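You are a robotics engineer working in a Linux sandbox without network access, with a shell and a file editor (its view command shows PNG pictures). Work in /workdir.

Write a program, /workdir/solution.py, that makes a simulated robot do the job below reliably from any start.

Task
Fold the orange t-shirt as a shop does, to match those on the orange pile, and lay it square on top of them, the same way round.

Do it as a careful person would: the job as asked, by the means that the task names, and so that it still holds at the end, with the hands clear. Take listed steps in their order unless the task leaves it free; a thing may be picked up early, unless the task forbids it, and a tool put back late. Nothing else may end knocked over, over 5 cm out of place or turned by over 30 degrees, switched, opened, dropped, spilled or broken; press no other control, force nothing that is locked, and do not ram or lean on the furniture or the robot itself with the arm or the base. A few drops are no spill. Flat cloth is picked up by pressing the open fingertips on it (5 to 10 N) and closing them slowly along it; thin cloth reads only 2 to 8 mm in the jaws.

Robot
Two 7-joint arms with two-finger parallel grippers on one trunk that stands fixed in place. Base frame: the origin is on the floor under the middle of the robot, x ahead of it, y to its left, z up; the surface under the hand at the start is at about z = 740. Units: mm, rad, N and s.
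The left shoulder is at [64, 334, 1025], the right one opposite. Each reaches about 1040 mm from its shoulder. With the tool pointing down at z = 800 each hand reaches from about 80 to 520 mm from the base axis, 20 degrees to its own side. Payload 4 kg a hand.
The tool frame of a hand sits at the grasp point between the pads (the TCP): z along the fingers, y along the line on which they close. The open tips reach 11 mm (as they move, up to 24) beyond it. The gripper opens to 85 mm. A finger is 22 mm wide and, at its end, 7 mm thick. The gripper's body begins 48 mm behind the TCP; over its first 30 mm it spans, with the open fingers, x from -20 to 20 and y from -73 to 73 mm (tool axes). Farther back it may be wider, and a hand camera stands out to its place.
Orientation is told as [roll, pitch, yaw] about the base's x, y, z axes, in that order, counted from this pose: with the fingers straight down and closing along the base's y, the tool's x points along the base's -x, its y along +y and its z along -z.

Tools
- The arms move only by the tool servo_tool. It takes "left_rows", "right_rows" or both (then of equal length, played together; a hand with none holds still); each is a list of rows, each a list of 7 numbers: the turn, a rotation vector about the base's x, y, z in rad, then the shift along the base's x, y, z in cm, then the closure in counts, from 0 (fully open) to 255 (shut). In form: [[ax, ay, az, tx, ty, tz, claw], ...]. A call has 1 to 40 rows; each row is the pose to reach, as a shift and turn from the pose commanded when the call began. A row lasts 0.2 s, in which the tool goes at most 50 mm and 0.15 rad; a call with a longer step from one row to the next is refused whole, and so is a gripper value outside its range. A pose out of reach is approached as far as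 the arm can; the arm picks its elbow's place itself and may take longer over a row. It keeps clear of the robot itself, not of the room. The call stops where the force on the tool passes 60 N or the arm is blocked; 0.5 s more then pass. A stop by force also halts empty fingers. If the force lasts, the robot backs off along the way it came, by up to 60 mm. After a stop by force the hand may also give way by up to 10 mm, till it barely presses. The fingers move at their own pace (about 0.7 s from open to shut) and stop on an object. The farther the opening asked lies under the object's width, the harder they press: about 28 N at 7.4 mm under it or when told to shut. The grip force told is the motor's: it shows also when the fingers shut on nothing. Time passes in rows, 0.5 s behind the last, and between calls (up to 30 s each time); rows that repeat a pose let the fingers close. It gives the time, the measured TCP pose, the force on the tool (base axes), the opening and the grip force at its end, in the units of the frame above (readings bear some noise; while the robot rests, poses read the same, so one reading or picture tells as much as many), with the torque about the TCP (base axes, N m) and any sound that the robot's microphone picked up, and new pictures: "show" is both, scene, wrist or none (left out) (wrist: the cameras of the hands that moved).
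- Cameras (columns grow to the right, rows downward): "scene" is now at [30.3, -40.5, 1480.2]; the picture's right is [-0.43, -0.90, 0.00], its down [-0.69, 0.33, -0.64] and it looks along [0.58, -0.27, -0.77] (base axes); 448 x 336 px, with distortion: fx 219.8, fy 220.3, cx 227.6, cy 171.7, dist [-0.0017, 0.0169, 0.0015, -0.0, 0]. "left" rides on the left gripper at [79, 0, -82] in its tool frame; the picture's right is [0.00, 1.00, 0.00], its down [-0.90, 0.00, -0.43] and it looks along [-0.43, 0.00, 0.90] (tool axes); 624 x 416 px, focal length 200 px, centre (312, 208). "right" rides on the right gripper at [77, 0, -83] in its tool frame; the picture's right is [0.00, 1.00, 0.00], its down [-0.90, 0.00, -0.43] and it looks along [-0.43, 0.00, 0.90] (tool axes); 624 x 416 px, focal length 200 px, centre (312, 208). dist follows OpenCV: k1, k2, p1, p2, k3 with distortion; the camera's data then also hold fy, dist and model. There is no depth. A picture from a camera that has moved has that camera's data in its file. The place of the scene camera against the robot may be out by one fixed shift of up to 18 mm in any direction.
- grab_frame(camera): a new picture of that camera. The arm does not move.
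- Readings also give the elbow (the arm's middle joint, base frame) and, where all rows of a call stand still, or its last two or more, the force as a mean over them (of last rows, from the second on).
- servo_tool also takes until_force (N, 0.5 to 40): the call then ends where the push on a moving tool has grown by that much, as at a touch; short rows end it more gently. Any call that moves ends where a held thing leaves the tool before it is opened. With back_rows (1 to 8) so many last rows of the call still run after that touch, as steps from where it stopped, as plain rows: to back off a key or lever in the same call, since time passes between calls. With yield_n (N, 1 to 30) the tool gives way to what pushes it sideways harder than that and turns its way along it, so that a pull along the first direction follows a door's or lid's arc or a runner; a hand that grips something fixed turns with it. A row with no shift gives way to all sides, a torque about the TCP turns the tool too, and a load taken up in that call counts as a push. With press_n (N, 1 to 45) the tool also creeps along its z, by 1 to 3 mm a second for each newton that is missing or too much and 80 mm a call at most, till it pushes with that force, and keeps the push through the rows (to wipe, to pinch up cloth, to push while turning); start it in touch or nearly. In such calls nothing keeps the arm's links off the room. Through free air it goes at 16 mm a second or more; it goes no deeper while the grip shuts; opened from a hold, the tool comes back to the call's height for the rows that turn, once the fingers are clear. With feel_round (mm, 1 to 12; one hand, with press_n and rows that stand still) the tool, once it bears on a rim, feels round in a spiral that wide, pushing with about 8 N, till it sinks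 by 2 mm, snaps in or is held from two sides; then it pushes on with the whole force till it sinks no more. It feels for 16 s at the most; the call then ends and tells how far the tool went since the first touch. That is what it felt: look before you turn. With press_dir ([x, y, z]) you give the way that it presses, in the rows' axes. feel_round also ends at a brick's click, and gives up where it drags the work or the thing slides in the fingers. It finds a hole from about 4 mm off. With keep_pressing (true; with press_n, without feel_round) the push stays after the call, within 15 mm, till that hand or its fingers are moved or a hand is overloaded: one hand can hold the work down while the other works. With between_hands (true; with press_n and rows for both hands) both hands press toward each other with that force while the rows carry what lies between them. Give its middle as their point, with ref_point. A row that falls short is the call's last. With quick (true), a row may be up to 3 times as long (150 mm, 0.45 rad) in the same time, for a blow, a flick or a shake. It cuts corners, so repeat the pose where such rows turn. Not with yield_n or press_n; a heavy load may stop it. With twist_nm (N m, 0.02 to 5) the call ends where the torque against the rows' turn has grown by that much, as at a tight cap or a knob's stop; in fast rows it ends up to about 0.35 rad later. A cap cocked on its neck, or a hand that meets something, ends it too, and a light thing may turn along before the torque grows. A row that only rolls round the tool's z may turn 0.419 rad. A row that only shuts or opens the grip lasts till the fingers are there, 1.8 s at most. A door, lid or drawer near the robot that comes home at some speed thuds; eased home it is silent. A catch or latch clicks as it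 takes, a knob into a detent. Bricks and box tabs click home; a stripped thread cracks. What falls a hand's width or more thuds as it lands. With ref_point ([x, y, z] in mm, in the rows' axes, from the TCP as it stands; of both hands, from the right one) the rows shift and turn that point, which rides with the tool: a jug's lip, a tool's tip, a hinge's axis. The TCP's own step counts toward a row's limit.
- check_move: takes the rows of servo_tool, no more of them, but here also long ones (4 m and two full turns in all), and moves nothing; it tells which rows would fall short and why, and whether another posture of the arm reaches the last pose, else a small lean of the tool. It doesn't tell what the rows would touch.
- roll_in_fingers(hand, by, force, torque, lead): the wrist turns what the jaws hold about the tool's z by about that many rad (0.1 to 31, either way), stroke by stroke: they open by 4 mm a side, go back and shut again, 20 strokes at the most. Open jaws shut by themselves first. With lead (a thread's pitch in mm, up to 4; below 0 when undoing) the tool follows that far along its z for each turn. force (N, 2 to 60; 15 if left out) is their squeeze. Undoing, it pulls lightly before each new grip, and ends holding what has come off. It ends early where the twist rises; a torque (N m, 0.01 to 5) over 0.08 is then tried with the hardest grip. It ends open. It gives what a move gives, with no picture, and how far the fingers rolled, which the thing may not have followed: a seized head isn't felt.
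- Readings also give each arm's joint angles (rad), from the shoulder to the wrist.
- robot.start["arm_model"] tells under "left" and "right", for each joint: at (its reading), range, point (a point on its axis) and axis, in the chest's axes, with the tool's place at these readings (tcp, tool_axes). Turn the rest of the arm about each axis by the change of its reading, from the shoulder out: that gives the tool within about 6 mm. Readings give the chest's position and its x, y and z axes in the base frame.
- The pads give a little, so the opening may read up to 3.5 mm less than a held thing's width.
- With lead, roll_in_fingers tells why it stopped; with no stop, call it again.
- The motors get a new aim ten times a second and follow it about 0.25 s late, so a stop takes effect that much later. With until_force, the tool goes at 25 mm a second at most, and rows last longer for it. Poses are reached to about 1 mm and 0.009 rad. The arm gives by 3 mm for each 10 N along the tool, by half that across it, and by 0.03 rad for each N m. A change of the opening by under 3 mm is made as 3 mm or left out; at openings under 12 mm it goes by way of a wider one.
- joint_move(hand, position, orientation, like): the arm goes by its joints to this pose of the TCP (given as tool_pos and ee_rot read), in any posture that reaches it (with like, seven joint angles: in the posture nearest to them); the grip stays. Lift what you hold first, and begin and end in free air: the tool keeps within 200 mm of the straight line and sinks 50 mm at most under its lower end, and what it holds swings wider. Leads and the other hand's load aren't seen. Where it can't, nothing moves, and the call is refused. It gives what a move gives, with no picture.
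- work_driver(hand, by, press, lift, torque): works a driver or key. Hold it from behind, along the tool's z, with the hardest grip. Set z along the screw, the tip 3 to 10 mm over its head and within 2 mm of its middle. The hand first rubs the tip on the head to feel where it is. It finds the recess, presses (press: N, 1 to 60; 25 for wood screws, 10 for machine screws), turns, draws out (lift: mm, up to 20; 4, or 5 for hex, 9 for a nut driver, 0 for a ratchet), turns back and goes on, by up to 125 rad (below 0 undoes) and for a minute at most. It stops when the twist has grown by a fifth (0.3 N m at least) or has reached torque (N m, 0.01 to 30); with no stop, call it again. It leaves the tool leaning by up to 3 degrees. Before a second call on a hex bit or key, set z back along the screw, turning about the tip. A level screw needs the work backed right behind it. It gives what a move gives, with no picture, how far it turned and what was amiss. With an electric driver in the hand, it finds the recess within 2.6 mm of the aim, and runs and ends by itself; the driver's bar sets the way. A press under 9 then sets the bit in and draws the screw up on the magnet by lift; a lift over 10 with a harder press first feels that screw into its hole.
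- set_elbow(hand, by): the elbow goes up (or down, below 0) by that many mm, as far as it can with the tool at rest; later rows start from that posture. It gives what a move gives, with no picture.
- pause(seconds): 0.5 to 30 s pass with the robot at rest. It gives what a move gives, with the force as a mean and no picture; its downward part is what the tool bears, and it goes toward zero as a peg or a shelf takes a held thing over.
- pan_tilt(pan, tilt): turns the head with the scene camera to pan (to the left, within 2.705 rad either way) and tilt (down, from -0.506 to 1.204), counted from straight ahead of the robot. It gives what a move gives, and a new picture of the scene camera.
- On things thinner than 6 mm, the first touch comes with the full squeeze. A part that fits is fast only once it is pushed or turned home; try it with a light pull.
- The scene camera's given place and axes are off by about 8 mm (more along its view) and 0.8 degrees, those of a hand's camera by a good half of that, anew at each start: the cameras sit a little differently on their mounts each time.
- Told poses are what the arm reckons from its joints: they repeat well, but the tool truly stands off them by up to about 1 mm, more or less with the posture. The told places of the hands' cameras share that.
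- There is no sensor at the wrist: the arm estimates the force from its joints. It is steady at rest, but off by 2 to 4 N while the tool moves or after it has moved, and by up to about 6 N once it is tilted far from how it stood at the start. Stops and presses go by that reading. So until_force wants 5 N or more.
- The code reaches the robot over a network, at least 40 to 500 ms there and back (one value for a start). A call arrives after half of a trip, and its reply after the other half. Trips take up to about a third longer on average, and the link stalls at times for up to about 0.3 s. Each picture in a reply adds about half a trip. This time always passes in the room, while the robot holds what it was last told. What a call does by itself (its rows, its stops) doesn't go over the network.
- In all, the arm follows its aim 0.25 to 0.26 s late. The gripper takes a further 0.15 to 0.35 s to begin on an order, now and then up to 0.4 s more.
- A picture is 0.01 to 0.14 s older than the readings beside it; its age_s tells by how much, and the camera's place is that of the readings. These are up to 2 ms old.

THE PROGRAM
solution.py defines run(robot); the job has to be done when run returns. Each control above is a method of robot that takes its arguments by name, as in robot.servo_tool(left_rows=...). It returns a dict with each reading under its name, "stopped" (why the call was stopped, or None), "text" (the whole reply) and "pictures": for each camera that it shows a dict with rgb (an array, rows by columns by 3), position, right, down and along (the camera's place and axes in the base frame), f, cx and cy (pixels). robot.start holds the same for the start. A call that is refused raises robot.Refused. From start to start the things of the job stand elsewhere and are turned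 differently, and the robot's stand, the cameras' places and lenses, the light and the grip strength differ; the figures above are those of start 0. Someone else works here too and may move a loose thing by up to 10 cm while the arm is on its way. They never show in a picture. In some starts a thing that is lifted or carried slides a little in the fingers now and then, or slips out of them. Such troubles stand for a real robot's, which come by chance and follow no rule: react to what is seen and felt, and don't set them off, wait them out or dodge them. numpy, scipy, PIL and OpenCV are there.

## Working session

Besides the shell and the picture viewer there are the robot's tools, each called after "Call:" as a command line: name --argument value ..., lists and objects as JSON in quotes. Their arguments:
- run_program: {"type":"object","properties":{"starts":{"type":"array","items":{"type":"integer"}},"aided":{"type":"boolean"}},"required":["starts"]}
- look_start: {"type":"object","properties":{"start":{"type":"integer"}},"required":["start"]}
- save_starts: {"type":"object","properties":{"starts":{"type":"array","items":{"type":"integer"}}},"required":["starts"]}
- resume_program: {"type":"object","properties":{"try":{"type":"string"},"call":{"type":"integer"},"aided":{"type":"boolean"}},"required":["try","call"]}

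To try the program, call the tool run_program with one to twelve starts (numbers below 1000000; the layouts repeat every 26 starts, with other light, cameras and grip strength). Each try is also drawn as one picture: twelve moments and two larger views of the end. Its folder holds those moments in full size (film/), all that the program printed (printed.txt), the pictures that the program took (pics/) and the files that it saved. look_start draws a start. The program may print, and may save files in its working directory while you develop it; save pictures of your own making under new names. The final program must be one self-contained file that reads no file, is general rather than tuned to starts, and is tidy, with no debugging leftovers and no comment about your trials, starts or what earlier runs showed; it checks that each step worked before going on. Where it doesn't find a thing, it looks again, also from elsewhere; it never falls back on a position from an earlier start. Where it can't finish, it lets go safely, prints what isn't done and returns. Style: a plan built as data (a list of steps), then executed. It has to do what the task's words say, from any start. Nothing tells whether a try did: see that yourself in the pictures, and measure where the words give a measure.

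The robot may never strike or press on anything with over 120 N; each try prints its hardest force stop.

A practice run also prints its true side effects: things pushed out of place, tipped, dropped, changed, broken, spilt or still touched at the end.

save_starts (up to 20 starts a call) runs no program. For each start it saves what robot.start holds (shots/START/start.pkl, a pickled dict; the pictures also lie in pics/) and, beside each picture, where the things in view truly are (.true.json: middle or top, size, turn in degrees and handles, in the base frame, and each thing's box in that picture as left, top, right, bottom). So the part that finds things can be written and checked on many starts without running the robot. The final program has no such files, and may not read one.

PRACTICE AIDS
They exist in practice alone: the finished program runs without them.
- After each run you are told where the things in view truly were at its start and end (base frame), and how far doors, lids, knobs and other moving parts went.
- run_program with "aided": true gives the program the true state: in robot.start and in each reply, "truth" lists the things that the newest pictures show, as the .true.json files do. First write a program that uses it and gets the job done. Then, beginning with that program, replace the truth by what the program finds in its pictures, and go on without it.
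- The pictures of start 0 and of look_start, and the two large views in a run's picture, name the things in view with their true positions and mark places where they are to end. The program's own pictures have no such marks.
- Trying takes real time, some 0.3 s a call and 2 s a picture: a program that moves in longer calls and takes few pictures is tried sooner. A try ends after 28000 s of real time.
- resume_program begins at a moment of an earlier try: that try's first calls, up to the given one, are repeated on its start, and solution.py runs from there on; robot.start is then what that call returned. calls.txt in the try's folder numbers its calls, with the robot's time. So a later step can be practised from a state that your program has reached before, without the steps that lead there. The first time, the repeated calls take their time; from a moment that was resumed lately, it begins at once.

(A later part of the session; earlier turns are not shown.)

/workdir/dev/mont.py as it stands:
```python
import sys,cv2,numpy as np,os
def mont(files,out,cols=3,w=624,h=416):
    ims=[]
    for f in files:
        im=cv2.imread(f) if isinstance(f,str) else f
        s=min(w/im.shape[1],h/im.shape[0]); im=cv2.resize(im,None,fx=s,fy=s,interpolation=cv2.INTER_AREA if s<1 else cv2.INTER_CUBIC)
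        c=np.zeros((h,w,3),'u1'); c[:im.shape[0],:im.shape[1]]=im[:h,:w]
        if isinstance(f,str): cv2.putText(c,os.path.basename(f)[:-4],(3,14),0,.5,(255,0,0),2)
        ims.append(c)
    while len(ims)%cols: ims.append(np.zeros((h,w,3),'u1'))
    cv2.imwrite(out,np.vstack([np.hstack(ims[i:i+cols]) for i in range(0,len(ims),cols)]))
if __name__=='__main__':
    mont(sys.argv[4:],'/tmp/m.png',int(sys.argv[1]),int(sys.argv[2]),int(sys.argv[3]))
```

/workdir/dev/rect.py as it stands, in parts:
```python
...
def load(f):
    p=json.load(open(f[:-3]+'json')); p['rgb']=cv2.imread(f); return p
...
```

```bash
cd /workdir; ls; ls src dev runs; wc -l src/* dev/*; cat src/a_head.py src/b_arms.py
```

```text
dev
pics
runs
shots
solution.py
src
start0
dev:
base.py
chk.py
dbg.py
e1.py
e2.py
e3.py
e4.py
kin.py
mock.py
mont.py
mv.py
prims.py
rect.py
top.py

runs:
002_start1
004_start7
005_start16
005_start21
005_start7
006_start21
007_start21

src:
a_head.py
b_arms.py
   55 src/a_head.py
  227 src/b_arms.py
  121 dev/base.py
   14 dev/chk.py
   19 dev/dbg.py
   19 dev/e1.py
   39 dev/e2.py
   17 dev/e3.py
   36 dev/e4.py
   31 dev/kin.py
   43 dev/mock.py
   13 dev/mont.py
   16 dev/mv.py
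   72 dev/prims.py
   20 dev/rect.py
   29 dev/top.py
  771 total
"""Shakes out a crumpled t-shirt, folds it shop style and lays it on the pile of folded ones.

Lengths are in mm and angles in degrees, in the base frame, unless a name says otherwise.
"""
import math
from dataclasses import dataclass, replace

import cv2
import numpy as np
from scipy import ndimage, optimize
from scipy.spatial.transform import Rotation

LEFT, RIGHT = HANDS = ('left', 'right')
X, Y = np.eye(2)
UP = np.array([0., 0., 1.])
TABLE_Z = 740.


class Mishap(Exception):
    """A step did not do what it should; the hands let go and the job is taken up again."""


def vec(*values):
    return np.array(values, float)


def norm(v):
    return float(np.linalg.norm(v))


def unit(v):
    return np.asarray(v, float) / max(norm(v), 1e-9)


def perp(v):
    return vec(-v[1], v[0])


def wrap(angle, period=360.):
    return (angle + period / 2) % period - period / 2


def bearing(v):
    return math.degrees(math.atan2(v[1], v[0]))


def toward(angle):
    return vec(math.cos(math.radians(angle)), math.sin(math.radians(angle)))


def above(xy, height):
    """The point that high over the table."""
    return vec(xy[0], xy[1], TABLE_Z + height)


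# ---------------------------------------------------------------- arms

SHOULDER = {LEFT: vec(60, 335, 1025), RIGHT: vec(60, -335, 1025)}
SIDE = {LEFT: 1., RIGHT: -1.}
UPPER_ARM, FOREARM, WRIST_TO_TCP = 420., 315., 309.
FINGERS_DOWN = np.diag([-1., 1., -1.])
ROW_SECONDS = 0.2
OPEN, SHUT = 85., 0.
LEANS = np.array([(a, b) for a in range(-120, 121, 8) for b in range(-120, 121, 8) if math.hypot(a, b) <= 120], float)


@dataclass
class Aim:
    """Where the fingertips go. Yaw is the camera's side; lean swings the fingers from straight down."""
    tip: np.ndarray = None
    yaw: float = None
    lean: np.ndarray = None
    firm: bool = False
    gap: float = None


def tip_reach(gap):
    """How far the fingertips stand beyond the TCP at that opening."""
    return min(24., math.sqrt(57.15 ** 2 - (gap / 2 - 4.9) ** 2) - 32.)


def tool_axes(yaw, lean):
    lean = np.radians(np.asarray(lean, float))
    swing = Rotation.from_rotvec(np.stack([lean[..., 1], -lean[..., 0], 0 * lean[..., 0]], -1))
    return swing.as_matrix() @ Rotation.from_euler('z', yaw + 180, degrees=True).as_matrix() @ FINGERS_DOWN


def heading(hand, point):
    return bearing(np.asarray(point)[:2] - SHOULDER[hand][:2])


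def nearest_yaw(hand, point, closing):
    """Of the two yaws that close the fingers along a line, the one with the camera away from the shoulder."""
    ahead = heading(hand, point)
    return ahead + wrap(bearing(closing) + 90 - ahead, 180)


def posture(hand, tip, axes):
    """Elbow-up joint angles (rad) for tool poses, with the wrist's distance and its level part from the shoulder."""
    wrist = tip - (WRIST_TO_TCP + 24) * axes[..., 2] - SHOULDER[hand]
    level = np.maximum(np.hypot(wrist[..., 0], wrist[..., 1]), 1e-6)
    span = np.linalg.norm(wrist, axis=-1)
    d = np.clip(span, 150, UPPER_ARM + FOREARM - 1)
    shoulder = np.arctan2(level, wrist[..., 2]) - np.arccos((UPPER_ARM ** 2 + d * d - FOREARM ** 2) / (2 * UPPER_ARM * d))
    elbow = np.arccos((d * d - UPPER_ARM ** 2 - FOREARM ** 2) / (2 * UPPER_ARM * FOREARM))
    turn = np.arctan2(wrist[..., 1], wrist[..., 0])
    forearm = Rotation.from_euler('ZY', np.stack([turn, shoulder + elbow], -1)).as_matrix()
    m = np.swapaxes(forearm, -1, -2) @ axes
    roll = np.arctan2(m[..., 1, 2], m[..., 0, 2])
    bend = np.arccos(np.clip(m[..., 2, 2], -1, 1))
    spin = np.arctan2(-m[..., 2, 1], m[..., 2, 0])
    s = SIDE[hand]
    return np.stack([-s * turn, shoulder, 0 * turn, elbow, s * roll, bend, s * spin], -1), span, level


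def strain(hand, tip, axes):
    """Zero for a pose that the arm takes with ease; about one where it nears a limit or the table."""
    joints, span, level = posture(hand, tip, axes)
    joints = np.degrees(joints)
    body = tip[2] - 75 * axes[..., 2, 2] - 65 * np.abs(axes[..., 2, 1]) - 22 * np.abs(axes[..., 2, 0])
    camera = tip[2] - 105 * axes[..., 2, 2] + 85 * axes[..., 2, 0] - 30 - 35 * np.abs(axes[..., 2, 1])
    over = [(span - 700) / 22, (300 - span) / 35, (190 - level) / 70, (joints[..., 5] - 103) / 9,
            (28 - joints[..., 5]) / 14, (np.abs(joints[..., 4]) - 85) / 35, (np.abs(joints[..., 6]) - 140) / 22,
            (TABLE_Z + 14 - np.minimum(body, camera)) / 8]
    return sum(np.maximum(o, 0) ** 2 for o in over)


def least_strain(hand, tip):
    return float(strain(hand, tip, tool_axes(heading(hand, tip), LEANS)).min())


def choose_leans(hand, aims):
    """Leans along a path that keep the arm at ease, stay near the wished ones and change smoothly."""
    options, back = [np.array([aims[0].lean])], []
    total = np.zeros(1)
    for last, aim in zip(aims, aims[1:]):
        leans = np.array([aim.lean]) if aim.firm else np.vstack([aim.lean, LEANS])
        own = 40 * strain(hand, aim.tip, tool_axes(aim.yaw, leans)) + np.sum((leans - aim.lean) ** 2, 1) / 40 ** 2
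        keep = np.argsort(own)[:250]
        leans, own = leans[keep], own[keep]
        change = np.sum((leans[:, None] - options[-1]) ** 2, -1) / (3 * (norm(aim.tip - last.tip) + 30))
        back.append(np.argmin(change + total, 1))
        total = own + np.min(change + total, 1)
        options.append(leans)
    pick = int(np.argmin(total))
    for k in range(len(aims) - 1, 0, -1):
        aims[k].lean = options[k][pick]
        pick = back[k - 1][pick]


def blend(a, b, share):
    return Aim(a.tip + share * (b.tip - a.tip), a.yaw + share * (b.yaw - a.yaw), a.lean + share * (b.lean - a.lean),
               a.firm and b.firm if share < 1 else b.firm, a.gap + share * (b.gap - a.gap))


class Arms:
    """Turns fingertip paths into servo rows and keeps track of what was commanded."""

    def __init__(self, robot):
        self.robot = robot
        self.reading = robot.start
        self.holding = set()
        self.aim = {}
        for hand in HANDS:
            self.adopt(hand, OPEN if self.gap(hand) > 80 else self.gap(hand))

    def gap(self, hand):
        return self.reading[hand + '_finger_gap']

    def tip(self, hand):
        return self.aim[hand].tip.copy()

    def adopt(self, hand, gap):
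        """Takes the measured pose as the commanded one."""
        axes = Rotation.from_euler('xyz', self.reading[hand + '_ee_rot']).as_matrix() @ FINGERS_DOWN
        tip = np.array(self.reading[hand + '_tool_pos']) + tip_reach(gap) * axes[:, 2]
        lean = unit(axes[:2, 2]) * math.degrees(math.acos(np.clip(-axes[2, 2], -1, 1)))
        yaw = bearing((tool_axes(0, lean).T @ axes)[:2, 0] * vec(1, -1))
        ahead = heading(hand, tip)
        self.aim[hand] = Aim(tip, ahead + wrap(yaw - ahead), lean, True, gap)

    @staticmethod
    def pose(aim):
        axes = tool_axes(aim.yaw, aim.lean)
        return aim.tip - tip_reach(aim.gap) * axes[:, 2], axes

    def miss(self, hand):
        position, axes = self.pose(self.aim[hand])
        reached = Rotation.from_euler('xyz', self.reading[hand + '_ee_rot']).as_matrix() @ FINGERS_DOWN
        return norm(position - self.reading[hand + '_tool_pos']) + 100 * Rotation.from_matrix(axes @ reached.T).magnitude()

    def swing_to(self, hand, aim):
        """Goes to a pose in free air by the joints, ending with the elbow up."""
        position, axes = self.pose(aim)
        self.reading = self.robot.joint_move(
            hand=hand, position=position.tolist(),
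            orientation=Rotation.from_matrix(axes @ FINGERS_DOWN).as_euler('xyz').tolist(),
            like=posture(hand, aim.tip, axes)[0].tolist())
        self.adopt(hand, self.aim[hand].gap)

    def twisted(self, hand):
        """Whether the arm has drifted far from its elbow-up posture."""
        aim = self.aim[hand]
        off = np.abs(posture(hand, aim.tip, self.pose(aim)[1])[0] - self.reading[hand + '_joint angles'])
        return bool(off.max() > 0.9)

    def plan(self, legs):
        """A leg maps hands to an Aim or a list of them, and may give a speed (mm/s) and a least number of rows."""
        hands = [hand for hand in HANDS if any(hand in leg for leg in legs)]
        paths = {hand: [self.aim[hand]] for hand in hands}
        ends = []
        for leg in legs:
            lists = {h: leg[h] if isinstance(leg[h], list) else [leg[h]] for h in hands if h in leg}
            for k in range(max([len(aims) for aims in lists.values()], default=1)):
                goals = {h: self.complete(h, paths[h][-1], lists[h][k] if h in lists else Aim()) for h in hands}
                starts = {h: paths[h][-1] for h in hands}
                parts = max(1, math.ceil(max(norm(goals[h].tip - starts[h].tip) for h in hands) / 100))
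                for h in hands:
                    paths[h] += [blend(starts[h], goals[h], (i + 1) / parts) for i in range(parts)]
            ends.append(len(paths[hands[0]]) - 1)
        for hand in hands:
            choose_leans(hand, paths[hand])
        rows = {hand: [] for hand in hands}
        for leg, first, last in zip(legs, [0] + ends, ends):
            speed = leg.get('speed', 420.)
            clock = np.cumsum([0.] + [max(self.seconds(paths[h][i], paths[h][i + 1], speed) for h in hands)
                                      for i in range(first, last)])
            count = max(leg.get('rows', 1), math.ceil(clock[-1] / ROW_SECONDS - 0.01))
            for place in np.interp(np.linspace(0, clock[-1], count + 1)[1:], clock, np.arange(first, last + 1)):
                i = min(int(place), last - 1)
                for hand in hands:
                    row = blend(paths[hand][i], paths[hand][i + 1], place - i)
                    rows[hand].append(row if leg.get('ramp') else replace(row, gap=paths[hand][last].gap))
        return rows

    @staticmethod
    def complete(hand, last, aim):
        """Fills in what an Aim leaves open."""
        if aim.tip is None:
            return replace(last, firm=True, gap=last.gap if aim.gap is None else aim.gap)
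        ahead = heading(hand, aim.tip)
        return Aim(np.array(aim.tip, float), last.yaw if aim.yaw is None else ahead + wrap(aim.yaw - ahead),
                   np.zeros(2) if aim.lean is None else np.array(aim.lean, float), aim.firm,
                   last.gap if aim.gap is None else aim.gap)

    def seconds(self, a, b, speed):
        (p, r), (q, s) = self.pose(a), self.pose(replace(b, gap=a.gap))
        return max(norm(b.tip - a.tip) / speed, norm(q - p) / 600, Rotation.from_matrix(s @ r.T).magnitude() / 1.1, 1e-4)

    def move(self, *legs, **options):
        """Plays the legs. Raises Mishap where a hand falls short, is stopped or loses the cloth."""
        rows = self.plan(legs)
        count = len(next(iter(rows.values())))
        for first in range(0, count, 40):
            call = dict(options) if first + 40 >= count else {k: v for k, v in options.items() if k != 'show'}
            for hand in rows:
                aims = rows[hand][first:first + 40]
                poses = [self.pose(aim) for aim in [self.aim[hand]] + aims]
                call[hand + '_rows'] = [
                    [*Rotation.from_matrix(r @ poses[0][1].T).as_rotvec().tolist(), *((p - poses[0][0]) / 10).tolist(),
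                     int(np.clip(round(255 * (1 - aim.gap / OPEN)), 0, 255))] for (p, r), aim in zip(poses[1:], aims)]
                if any(norm(q - p) > 49 or Rotation.from_matrix(s @ r.T).magnitude() > 0.147
                       for (p, r), (q, s) in zip(poses, poses[1:])):
                    call['quick'] = True
                self.aim[hand] = replace(aims[-1], firm=True)
            self.reading = self.robot.servo_tool(**call)
            self.review(rows, 'until_force' in options)
        return self.reading

    def review(self, hands, may_stop):
        stopped = self.reading['stopped']
        short = [hand for hand in hands if self.miss(hand) > 22]
        for hand in hands:
            if stopped or self.miss(hand) > 14:
                self.adopt(hand, self.aim[hand].gap)
        lost = [hand for hand in self.holding if self.aim[hand].gap == SHUT and self.gap(hand) < 1.]
        if lost:
            raise Mishap(f'the {lost[0]} hand has no cloth in it')
        if not may_stop and short:
            raise Mishap(stopped or f'the {short[0]} hand fell short of its place')
```

```bash
cd /workdir; cat dev/chk.py dev/dbg.py dev/kin.py dev/mock.py dev/mv.py dev/rect.py dev/top.py
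```

```text
import sys; sys.path.insert(0,'/workdir/dev')
exec(open('/workdir/src/a_head.py').read()+open('/workdir/src/b_arms.py').read())
from kin import Arm
rng=np.random.default_rng(0)
for h in HANDS:
    a=Arm(h)
    for i in range(4):
        tip=vec(rng.uniform(400,700),rng.uniform(-100,100)+335*SIDE[h],rng.uniform(760,1000)); ax=tool_axes(rng.uniform(-100,100),rng.uniform(-30,30,2))
        q=posture(h,tip,ax)[0]; p,R,_,_=a.fk(q); print(h,q.round(2),(p+24*R[:,2]-tip).round(),Rotation.from_matrix(R@ax.T).magnitude().round(3))
print(tool_axes(0,(30,0)).round(2), tool_axes(30,(0,0)).round(2))
import pickle
class R_: start=pickle.load(open('/workdir/shots/0/start.pkl','rb'))
A=Arms(R_); print(A.aim, A.miss('left'),A.miss('right'))
R_.start['left_ee_rot']=[.3,-.5,1.]; A=Arms(R_); print(A.miss('left'))
# ---- development logging
import time as _time
_T0 = _time.time(); _TRUTH = {}
def _note(r):
    for t in r.get('truth', []) or []:
        if 'neck' in t: _TRUTH['shirt'] = t
def _tr():
    t = _TRUTH.get('shirt')
    if t: print('      T', np.array(t['own_corners']).astype(int).tolist(), 'neck', np.array(t['neck']).astype(int).tolist(), 'open', t['lies_open'], 'top', t['top_z'])
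_review = Arms.review
def _dbg_review(self, hands, may_stop):
    import sys
    l = self.reading; f = sys._getframe(2); name = f.f_code.co_name
    print('[%4.0f|%5.1f] %-10s' % (_time.time() - _T0, l['time'], name[:10]), *['%s%s F%s g%.1f' % (h[0], np.round(l[h + '_tool_pos']).astype(int).tolist(), np.round(l[h + '_force']).astype(int).tolist(), self.gap(h)) for h in hands], ('STOP ' + str(l['stopped'])[:70]) if l['stopped'] else '', sorted(l.get('pictures') or []) and 'pic' or '')
    for h in hands:
        if self.miss(h) > 12 and not may_stop: print('   SHORT', h, round(self.miss(h)), l[h + '_joint angles'], [x[:200] for x in l['text'].split('\n') if 'short' in x])
    if l.get('pictures'): _note(l); _tr()
    return _review(self, hands, may_stop)
Arms.review = _dbg_review
import numpy as np, pickle
from scipy.spatial.transform import Rotation as Rot
M=pickle.load(open('/workdir/shots/0/start.pkl','rb'))['arm_model']
CH=np.array([0,0,1024.7])
def rodr(a,t):
    K=np.array([[0,-a[2],a[1]],[a[2],0,-a[0]],[-a[1],a[0],0]]); return np.eye(3)+np.sin(t)*K+(1-np.cos(t))*K@K
class Arm:
    def __init__(s,h):
        m=M[h]; s.at=np.array(m['at']); s.rng=np.array(m['range']); s.pt=np.array(m['point'])+CH; s.ax=np.array(m['axis']); s.ax/=np.linalg.norm(s.ax,axis=1)[:,None]
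        s.tcp=np.array(m['tcp'])+CH; s.R=np.array(m['tool_axes']).T
    def fk(s,q):
        R=np.eye(3); t=np.zeros(3); P=[];A=[]
        for i in range(7):
            P.append(R@s.pt[i]+t); A.append(R@s.ax[i])
            Ri=rodr(s.ax[i],q[i]-s.at[i]); t=t+R@(s.pt[i]-Ri@s.pt[i]); R=R@Ri
        return R@s.tcp+t,R@s.R,np.array(P),np.array(A)
    def ik(s,p,R,q,it=40):
        q=np.array(q,float)
        for k in range(it):
            pp,RR,P,A=s.fk(q)
            e=np.r_[p-pp,300*Rot.from_matrix(R@RR.T).as_rotvec()]
            if np.linalg.norm(e)<.2: break
            J=np.vstack([np.cross(A,pp-P).T,300*A.T])
            w=np.clip(np.minimum(q-s.rng[:,0],s.rng[:,1]-q)/.4,.03,1)
            d=w*(J.T@np.linalg.solve((J*w)@J.T+100*np.eye(6),e))
            d*=min(1,.3/np.abs(d).max())
            q=np.clip(q+d,s.rng[:,0],s.rng[:,1])
        return q,np.linalg.norm(e)
if __name__=='__main__':
    for h in('left','right'):
        a=Arm(h); p,R,P,A=a.fk(np.zeros(7)); print(h,p.round(),R.round(2),P.round(),A.round(2),sep='\n')
import sys,pickle,json,glob,numpy as np,importlib.util
from scipy.spatial.transform import Rotation as Rot
sys.path.insert(0,'/workdir/dev')
from kin import Arm
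RD=np.diag([-1.,1,-1])
class Refused(Exception): pass
class Mock:
    Refused=Refused
    def __init__(s,n):
        s.start=pickle.load(open(f'/workdir/shots/{n}/start.pkl','rb'))
        s.start['truth']=[t for f in glob.glob(f'/workdir/shots/{n}/pics/*.true.json') for t in json.load(open(f))['things']]
        s.arm={h:Arm(h) for h in('left','right')}; s.q={h:np.array(s.start[h+'_joint angles']) for h in s.arm}; s.t=0; s.gap={h:85. for h in s.arm}
    def reply(s):
        d=dict(s.start); d['time']=s.t; d['text']=''
        for h in s.arm:
            p,R,_,_=s.arm[h].fk(s.q[h]); d[h+'_tool_pos']=p.tolist(); d[h+'_ee_rot']=Rot.from_matrix(R@RD).as_euler('xyz').tolist(); d[h+'_joint angles']=s.q[h].round(2).tolist(); d[h+'_finger_gap']=s.gap[h]
        return d
    def servo_tool(s,quick=False,**k):
        for h in s.arm:
            rows=k.get(h+'_rows')
            if not rows: continue
            assert len(rows)<=40; n=len(rows)
            p0,R0,_,_=s.arm[h].fk(s.q[h]); prev=np.zeros(7); mx=0
            for i,r in enumerate(rows):
                r=np.array(r,float); f=3 if quick else 1
                assert np.linalg.norm(r[3:6]-prev[3:6])<=5*f and (Rot.from_rotvec(r[:3])*Rot.from_rotvec(prev[:3]).inv()).magnitude()<=.15*f,(i,r,prev)
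                assert 0<=r[6]<=255
                prev=r; q,e=s.arm[h].ik(p0+10*r[3:6],Rot.from_rotvec(r[:3]).as_matrix()@R0,s.q[h])
                mx=max(mx,np.abs(q-s.q[h]).max()/.2); s.q[h]=q
                if e>3: print('   MOCK short',h,i,round(e),(p0+10*r[3:6]).round(),q.round(2))
            if mx>1.6: print('   MOCK joint speed',h,round(mx,2))
            s.gap[h]=max(4,85*(1-r[6]/255))
        s.t+=n*.2+.85
        return s.reply()
    def joint_move(s,hand,position,orientation,like):
        s.q[hand],e=s.arm[hand].ik(np.array(position),Rot.from_euler('xyz',orientation).as_matrix()@RD,like,100)
        if e>3: print('   MOCK joint_move short',e)
        s.t+=4; return s.reply()
    def grab_frame(s,**k): s.t+=.5; return s.reply()
    pan_tilt=pause=grab_frame
if __name__=='__main__':
    sp=importlib.util.spec_from_file_location('sol','/workdir/solution.py'); m=importlib.util.module_from_spec(sp); sp.loader.exec_module(m)
    for n in sys.argv[1:]: m.run(Mock(int(n)))
"""mv.py cols w h run[,run..] cam:index ..."""
import sys,glob,os,cv2,numpy as np
sys.path.insert(0,'/workdir/dev')
from mont import mont
if os.path.exists('/tmp/m.png'): os.remove('/tmp/m.png')
F=[]
for r in sys.argv[4].split(','):
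    for d in sorted(glob.glob(f'/workdir/runs/{r}')):
        for a in sys.argv[5:]:
            c,i=a.split(':'); fs=sorted(glob.glob(f'{d}/pics/*_{c}.png')) or sorted(glob.glob(f'{d}/{c}*.png')) or sorted(glob.glob(f'{d}/{c}*.jpg'))
            try: sel=fs if i=='' else [fs[int(i)]]
            except IndexError: F.append(np.zeros((10,10,3),'u1')); continue
            for f in sel:
                im=cv2.imread(f); k=im.shape[1]/624
                cv2.putText(im,d.split('start')[-1]+' '+os.path.basename(f)[:-4],(3,int(22*k)),0,.7*k,(255,0,0),2); F.append(im)
mont(F,'/tmp/m.png',int(sys.argv[1]),int(sys.argv[2]),int(sys.argv[3]))
"""rect.py x0 x1 y0 y1 mm_per_px cols file..."""
import sys,json,cv2,numpy as np,os
sys.path.insert(0,'/workdir/dev')
from top import top
from mont import mont
def load(f):
    p=json.load(open(f[:-3]+'json')); p['rgb']=cv2.imread(f); return p
def rect(f,x0,x1,y0,y1,s,z=743,grid=100):
    im=top(load(f),z=z,x0=x0,x1=x1,y0=y0,y1=y1,s=s)
    for y in range(int(np.ceil(y0/grid))*grid,int(y1),grid):
        u=int((y1-y)/s); cv2.putText(im,str(y),(u-12,12),0,.4,(255,0,0))
        for x in range(int(np.ceil(x0/grid))*grid,int(x1),grid):
            cv2.drawMarker(im,(u,int((x1-x)/s)),(255,0,0),cv2.MARKER_CROSS,6)
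    for x in range(int(np.ceil(x0/grid))*grid,int(x1),grid): cv2.putText(im,str(x),(0,int((x1-x)/s)+4),0,.4,(255,0,0))
    return im
if __name__=='__main__':
    if os.path.exists('/tmp/m.png'): os.remove('/tmp/m.png')
    x0,x1,y0,y1,s,c=map(float,sys.argv[1:7])
    F=[rect(f,x0,x1,y0,y1,s) for f in sys.argv[7:]]
    mont(F,'/tmp/m.png',int(c),F[0].shape[1],F[0].shape[0])
import pickle,json,numpy as np,cv2,glob,sys
def proj(p,P):
    d=P-np.array(p['position']); z=d@np.array(p['along'])
    x=d@np.array(p['right'])/z; y=d@np.array(p['down'])/z
    if 'dist' in p:
        k1,k2,p1,p2,k3=p['dist']; r2=x*x+y*y
        f=1+k1*r2+k2*r2*r2+k3*r2**3
        x,y=x*f+2*p1*x*y+p2*(r2+2*x*x), y*f+p1*(r2+2*y*y)+2*p2*x*y
    u=p['cx']+p['f']*x; v=p['cy']+p.get('fy',p['f'])*y
    u=np.where(z>1,u,-1); v=np.where(z>1,v,-1)
    return u,v
def top(p,z=740,x0=100,x1=1200,y0=-1300,y1=1300,s=2.5):
    X,Y=np.meshgrid(np.arange(x1,x0,-s),np.arange(y1,y0,-s),indexing='ij')
    u,v=proj(p,np.stack([X,Y,np.full_like(X,z)],-1))
    return cv2.remap(p['rgb'],u.astype('f4'),v.astype('f4'),cv2.INTER_LINEAR)
if __name__=='__main__':
    out=[]
    for s in [0,6,20]:
        d=pickle.load(open(f'shots/{s}/start.pkl','rb'))
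        row=[]
        for c in ['left','right']:
            im=top(d['pictures'][c],s=3.)[:,:,::-1].copy()
            for y in range(-1200,1300,200):
                cv2.line(im,(int((1300-y)/3),0),(int((1300-y)/3),500),(255,0,0),1); cv2.putText(im,str(y),(int((1300-y)/3),12),0,.4,(0,0,255))
            for x in range(200,1200,200):
                cv2.line(im,(0,int((1200-x)/3)),(2000,int((1200-x)/3)),(255,0,0),1); cv2.putText(im,str(x),(0,int((1200-x)/3)),0,.4,(0,0,255))
            row.append(im)
        out.append(np.hstack(row))
    cv2.imwrite('/tmp/t.png',np.vstack(out))
```

```bash
cd /workdir; sed -i 's/Rotation.from_matrix(R@ax.T).magnitude().round(3)/round(Rotation.from_matrix(R@ax.T).magnitude(),3)/' dev/chk.py; python3 dev/chk.py; cat dev/prims.py dev/e4.py; ls runs/006_start21 runs/007_start21 runs/006_start21/pics; cat runs/006_start21/calls.txt | cut -c1-150
```

```text
left [ 0.4   0.79 -0.    1.79  0.96  0.66  0.47] [-0. -6.  0.] 0.0
left [-0.46  0.59  0.    1.72 -0.8   0.94 -0.54] [ 1. -6.  1.] 0.0
left [ 0.22  0.51 -0.    1.54  0.19  0.73  0.79] [-0. -6.  0.] 0.0
left [ 0.18  0.6  -0.    2.08  0.54  0.36  0.64] [-0. -6.  0.] 0.0
right [-0.16  0.4  -0.    1.46 -0.21  1.12  1.91] [0. 6. 0.] 0.0
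right [0.08 0.79 0.   1.48 0.26 0.88 0.52] [-0.  6.  0.] 0.0
right [ 0.29  0.45  0.    1.43  0.21  1.26 -0.85] [-1.  6.  0.] 0.0
right [-0.12  0.89 -0.    1.08 -0.09  1.48  1.51] [ 0.  6. -0.] 0.0
[[ 0.87 -0.    0.5 ]
 [-0.   -1.    0.  ]
 [ 0.5  -0.   -0.87]] [[ 0.87  0.5   0.  ]
 [ 0.5  -0.87  0.  ]
 [ 0.    0.   -1.  ]]
{'left': Aim(tip=array([ 376.        ,  -24.3       , 1103.16091892]), yaw=-180.0, lean=array([0., 0.]), firm=True, gap=85.0), 'right': Aim(tip=array([ 389.95584388, -488.89991169, 1103.76100723]), yaw=-180.11459155902617, lean=array([-0.22918266,  0.00045837]), firm=True, gap=85.0)} 0.0 2.483466207885638e-12
1.4137792970231993e-14
TZ = 740.
L_, R_ = 'left', 'right'
def perp(v): return vec(-v[1], v[0])
def lean(R, toward, deg):
    """R with the fingers swung toward a horizontal direction."""
    return Rot.from_rotvec(math.radians(deg) * vec(toward[1], -toward[0], 0)).as_matrix() @ R

def upright(h, xy, close_deg):
    phi = heading_to(h, xy)
    return tool_axes(phi, 0, wrap(close_deg - (phi + 90), 180))

def relax(h, tip, R, ways=None):
    """The least lean of R with which the arm reaches; tip is the fingertip point."""
    ways = [along(heading_to(h, tip))] if ways is None else ways
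    for t in range(0, 131, 2):
        for w in ways:
            for sg in (1, -1):
                Q = lean(R, w, sg * t)
                if comfortable(h, tip - 24 * Q[:, 2], Q): return Q
    print('  out of reach', h, tip.round()); return R

def tip_pose(tip, R, gap=0.): return tip - tip_reach(max(gap, 10)) * R[:, 2], R
def sag(R): return 11 * abs(R[2, 0]) + 3.5 * abs(R[2, 1])

def pinch(b, tg, gap=45., depth=2., lift=25, show=None, z0=TZ, look=None, over=70):
    """tg: hand -> (place where the fingers meet, direction from there to the finger that sweeps, share that it sweeps, R)"""
    first = [{}, {'speed': 200}, {'speed': 40}]; rest = [{'ramp': True, 'rows': 4, 'claw': {h: 255 for h in tg}}, {'rows': 3}, {'speed': 150}]
    first[0]['claw'] = {h: claw_for(gap) for h in tg}; out = {}
    for h, (xy, d, share, R) in tg.items():
        c = xy + d * gap * (share - .5)
        R = upright(h, c, angle_of(d)) if R is None else R
        R = relax(h, at(c, z0 + 40), R, [perp(d)])
        z = z0 - depth + sag(R)
        for g, dz in zip(first, (over, 12, 0)): g[h] = tip_pose(at(c, z + dz), R, gap)
        rest[0][h] = tip_pose(at(xy, z), R); rest[2][h] = tip_pose(at(xy, z + lift), R); out[h] = R
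    if look: b.go('down', *first, show=look); b.go('shut', *rest, show=show)
    else: b.go('pinch', *first, *rest, show=show)
    return out

def pair(x, z, yc, w, least=0, dx=0):
    pl = vec(x + dx, yc + w / 2, z); pr = vec(x - dx, yc - w / 2, z)
    return {L_: (pl, easy(L_, pl, least)), R_: (pr, easy(R_, pr, least))}

def view_leg(x, yc, w=460, z=1170):
    out = {}
    for h, sg in ((L_, 1), (R_, -1)):
        p = vec(x, yc + sg * w / 2, z)
        out[h] = (p, relax(h, p, tool_axes(-sg * 90, 15)))
    out['claw'] = {L_: 0, R_: 0}
    return out

def frame(b):
    T = b.truth; C = np.array(T['own_corners'])[:, :2]; n = np.array(T['neck'][:2])
    hem = (C[0] + C[1]) / 2; u = unit(n - hem)
    print('   len %.0f hem %.0f span %.0f' % (np.linalg.norm(n - hem), np.linalg.norm(C[0] - C[1]), np.linalg.norm(C[2] - C[3])))
    return hem, n, u, C

def fold(b, start, end, Rs, R_end, high, zend=16, n=8, open_gap=30):
    legs = []
    for k in range(1, n + 1):
        a = math.pi * k / n; f = (1 - math.cos(a)) / 2; g = {'speed': 250}
        for h in start:
            r = np.linalg.norm(end[h] - start[h]) / 2
            tip = at(start[h] + f * (end[h] - start[h]), TZ + zend + high * r * math.sin(a))
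            R = Rot.from_rotvec(k / n * Rot.from_matrix(R_end[h] @ Rs[h].T).as_rotvec()).as_matrix() @ Rs[h]
            g[h] = tip_pose(tip, relax(h, tip, R))
        legs.append(g)
    b.go('fold', *legs, show='both')
    g = legs[-1]
    b.go('free', {'claw': {h: claw_for(open_gap) for h in start}, 'rows': 3},
         {**{h: (g[h][0] + at(unit(end[h] - start[h]) * 25, 30), g[h][1]) for h in start}, 'speed': 100},
         {h: (g[h][0] + at(unit(end[h] - start[h]) * 30, 110), g[h][1]) for h in start})
def run(robot):
    b = Bot(robot); yc = 130
    X, Y = vec(1, 0), vec(0, 1)
    a, c = vec(770, -105), vec(305, -78)
    d = along(heading_to(L_, a) + 90)
    pinch(b, {L_: (a, d, .5, None), R_: (c, -Y, .7, None)}, show='wrist', lift=60)
    span = np.linalg.norm(b.pos(L_) - b.pos(R_)); print('span', span)
    b.go('up', pair(560, 1050, 0, span * .7, 20, dx=span * .35), pair(700, 1360, yc, span, 50), {'rows': 2})
    pl, pr = b.pos(L_), b.pos(R_)
    b.go('stretch', {L_: (pl + vec(0, 80, 0), None), R_: (pr - vec(0, 80, 0), None), 'speed': 100}, until_force=5, show='both')
    span = np.linalg.norm(b.pos(L_) - b.pos(R_)) - 15; print('span', span)
    b.go('lay', pair(930, 1330, yc, span, 60, -30), pair(880, 1220, yc, span, 50, -30), pair(460, 830, yc, span, 15, -30), {**pair(360, 778, yc, span, 15, -30), 'speed': 200})
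    b.go('open', {'claw': {L_: 160, R_: 160}, 'rows': 3}, {**pair(330, 810, yc, span + 10, 15, -30), 'speed': 100}, pair(330, 900, yc, span, 10, -30), view_leg(520, yc), show='both')
    hem, neck, u, C = frame(b)
    v = perp(u) * np.sign(perp(u)[0])
    for side in (-1, 1):
        out = v * side
        C = np.array(b.truth['own_corners'])[:, :2]
        H = C[:2][np.argmax(C[:2] @ out)]; S = C[2:][np.argmax(C[2:] @ out)]
        hh, hs = (L_, R_) if H[1] > S[1] else (R_, L_)
        if side < 0: tg = {hh: (H + 22 * u - 28 * out, out, 1., None), hs: (S - 25 * u - 32 * out, out, 1., None)}
        else: tg = {hh: (H + 30 * u - 14 * out, -u, 1., None), hs: (S - 22 * u - 20 * out, u, 1., None)}
        Rs = pinch(b, tg, look='wrist', show='wrist')
        start = {h: t[0] for h, t in tg.items()}
        end = {h: p - 2 * ((p - hem) @ out - 147) * out for h, p in start.items()}
        Re = {h: lean(upright(h, start[h], angle_of(tg[h][1])), out, 25 if side < 0 else 50) for h in tg}
        fold(b, start, end, Rs, Re, .8)
        b.go('view', view_leg(520, yc), show='both')
    h = L_ if hem[1] > neck[1] else R_
    T = b.truth; neck = np.array(T['neck'][:2]); C = np.array(T['own_corners'])[:, :2]; hem = (C[0] + C[1]) / 2
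    p = hem + 30 * u
    Rs = pinch(b, {h: (p, -u, 1., None)}, look='wrist', show='wrist')
    line = neck + 18 * u - 378 * u
    e = p + 2 * ((line - p) @ u) * u
    fold(b, {h: p}, {h: e}, Rs, {h: lean(Rs[h], -u, 35)}, .75, zend=26, n=10)
    b.go('view', view_leg(520, yc), show='both')
runs/006_start21:
calls.txt
film
film.png
pics
printed.txt
solution.py

runs/006_start21/pics:
021_left.json
021_left.png
021_right.json
021_right.png
021_scene.json
021_scene.png
022_left.json
022_left.png
022_right.json
022_right.png
024_left.json
024_left.png
024_right.json
024_right.png
024_scene.json
024_scene.png
025_left.json
025_left.png
025_right.json
025_right.png
025_scene.json
025_scene.png
028_left.json
028_left.png
028_right.json
028_right.png
028_scene.json
028_scene.png

runs/007_start21:
calls.txt
film
film.png
pics
printed.txt
solution.py
1 8.7 s joint_move
2 16.6 s joint_move
3 17.7 s pan_tilt
4 21.1 s servo_tool
5 23.8 s servo_tool
6 28.8 s servo_tool
7 33.5 s servo_tool
8 36.4 s servo_tool
9 39.9 s servo_tool
10 43.7 s servo_tool
11 47.8 s servo_tool
12 52.6 s servo_tool
13 56.6 s servo_tool
14 68.0 s servo_tool
15 72.0 s servo_tool
16 75.4 s servo_tool
17 80.4 s servo_tool
18 85.3 s servo_tool
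```

```bash
cd /workdir; python3 dev/rect.py 200 1050 -350 600 2 2 runs/006_start21/pics/028_left.png runs/006_start21/pics/028_scene.png; tail -5 runs/006_start21/printed.txt | cut -c1-200; python3 -c "
import json;print(json.dumps(json.load(open('shots/21/pics/000_scene.true.json')))[:1800])"; ls shots/21/pics
```

```text
      T [[672, 358, 1572], [645, -99, 1545], [605, -42, 1046], [709, 356, 999]] neck [675, 110, 918] open 0.09 top 1578.0
span 446.7042259493556
[ 251| 80.4] lay      l [318, 354, 776] F[2, -4, 0] g3.6 r [319, -95, 777] F[1, 6, -1] g3.3 
[ 299| 85.3] open     l [599, 362, 1201] F[1, 0, -1] g85.2 r [600, -102, 1201] F[-2, 2, -2] g84.9 
      T [[339, 350, 754], [303, -103, 751], [737, -38, 741], [810, 395, 761]] neck [898, 115, 742] open 0.79 top 771.0
{"time_s": 0.0, "things": [{"name": "orange t-shirt", "centre": [513.0, 13.0, 781.0], "corners": [[527.0, -100.0, 769.0], [651.0, 45.0, 742.0], [503.0, 133.0, 751.0], [368.0, 20.0, 752.0]], "top_z": 881.0, "own_corners": [[371.0, 23.0, 742.0], [509.0, 31.0, 741.0], [449.0, -82.0, 743.0], [427.0, 73.0, 741.0]], "lies_open": 0.13, "neck": [652.0, 38.0, 749.0], "box": [211, 143, 270, 206]}, {"name": "folded orange t-shirt", "centre": [516.0, -412.0, 769.0], "size": [286.0, 372.0, 20.0], "yaw": -89.0, "tilt": 0, "foot_top_z": [760.0, 779.0], "box": [308, 146, 404, 227]}, {"name": "folded orange t-shirt", "centre": [522.0, -408.0, 749.0], "size": [286.0, 372.0, 20.0], "yaw": -91.0, "tilt": 0, "foot_top_z": [736.0, 762.0], "box": [308, 152, 397, 232]}]}
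000_left.json
000_left.png
000_left.true.json
000_right.json
000_right.png
000_right.true.json
000_scene.json
000_scene.png
000_scene.true.json
```

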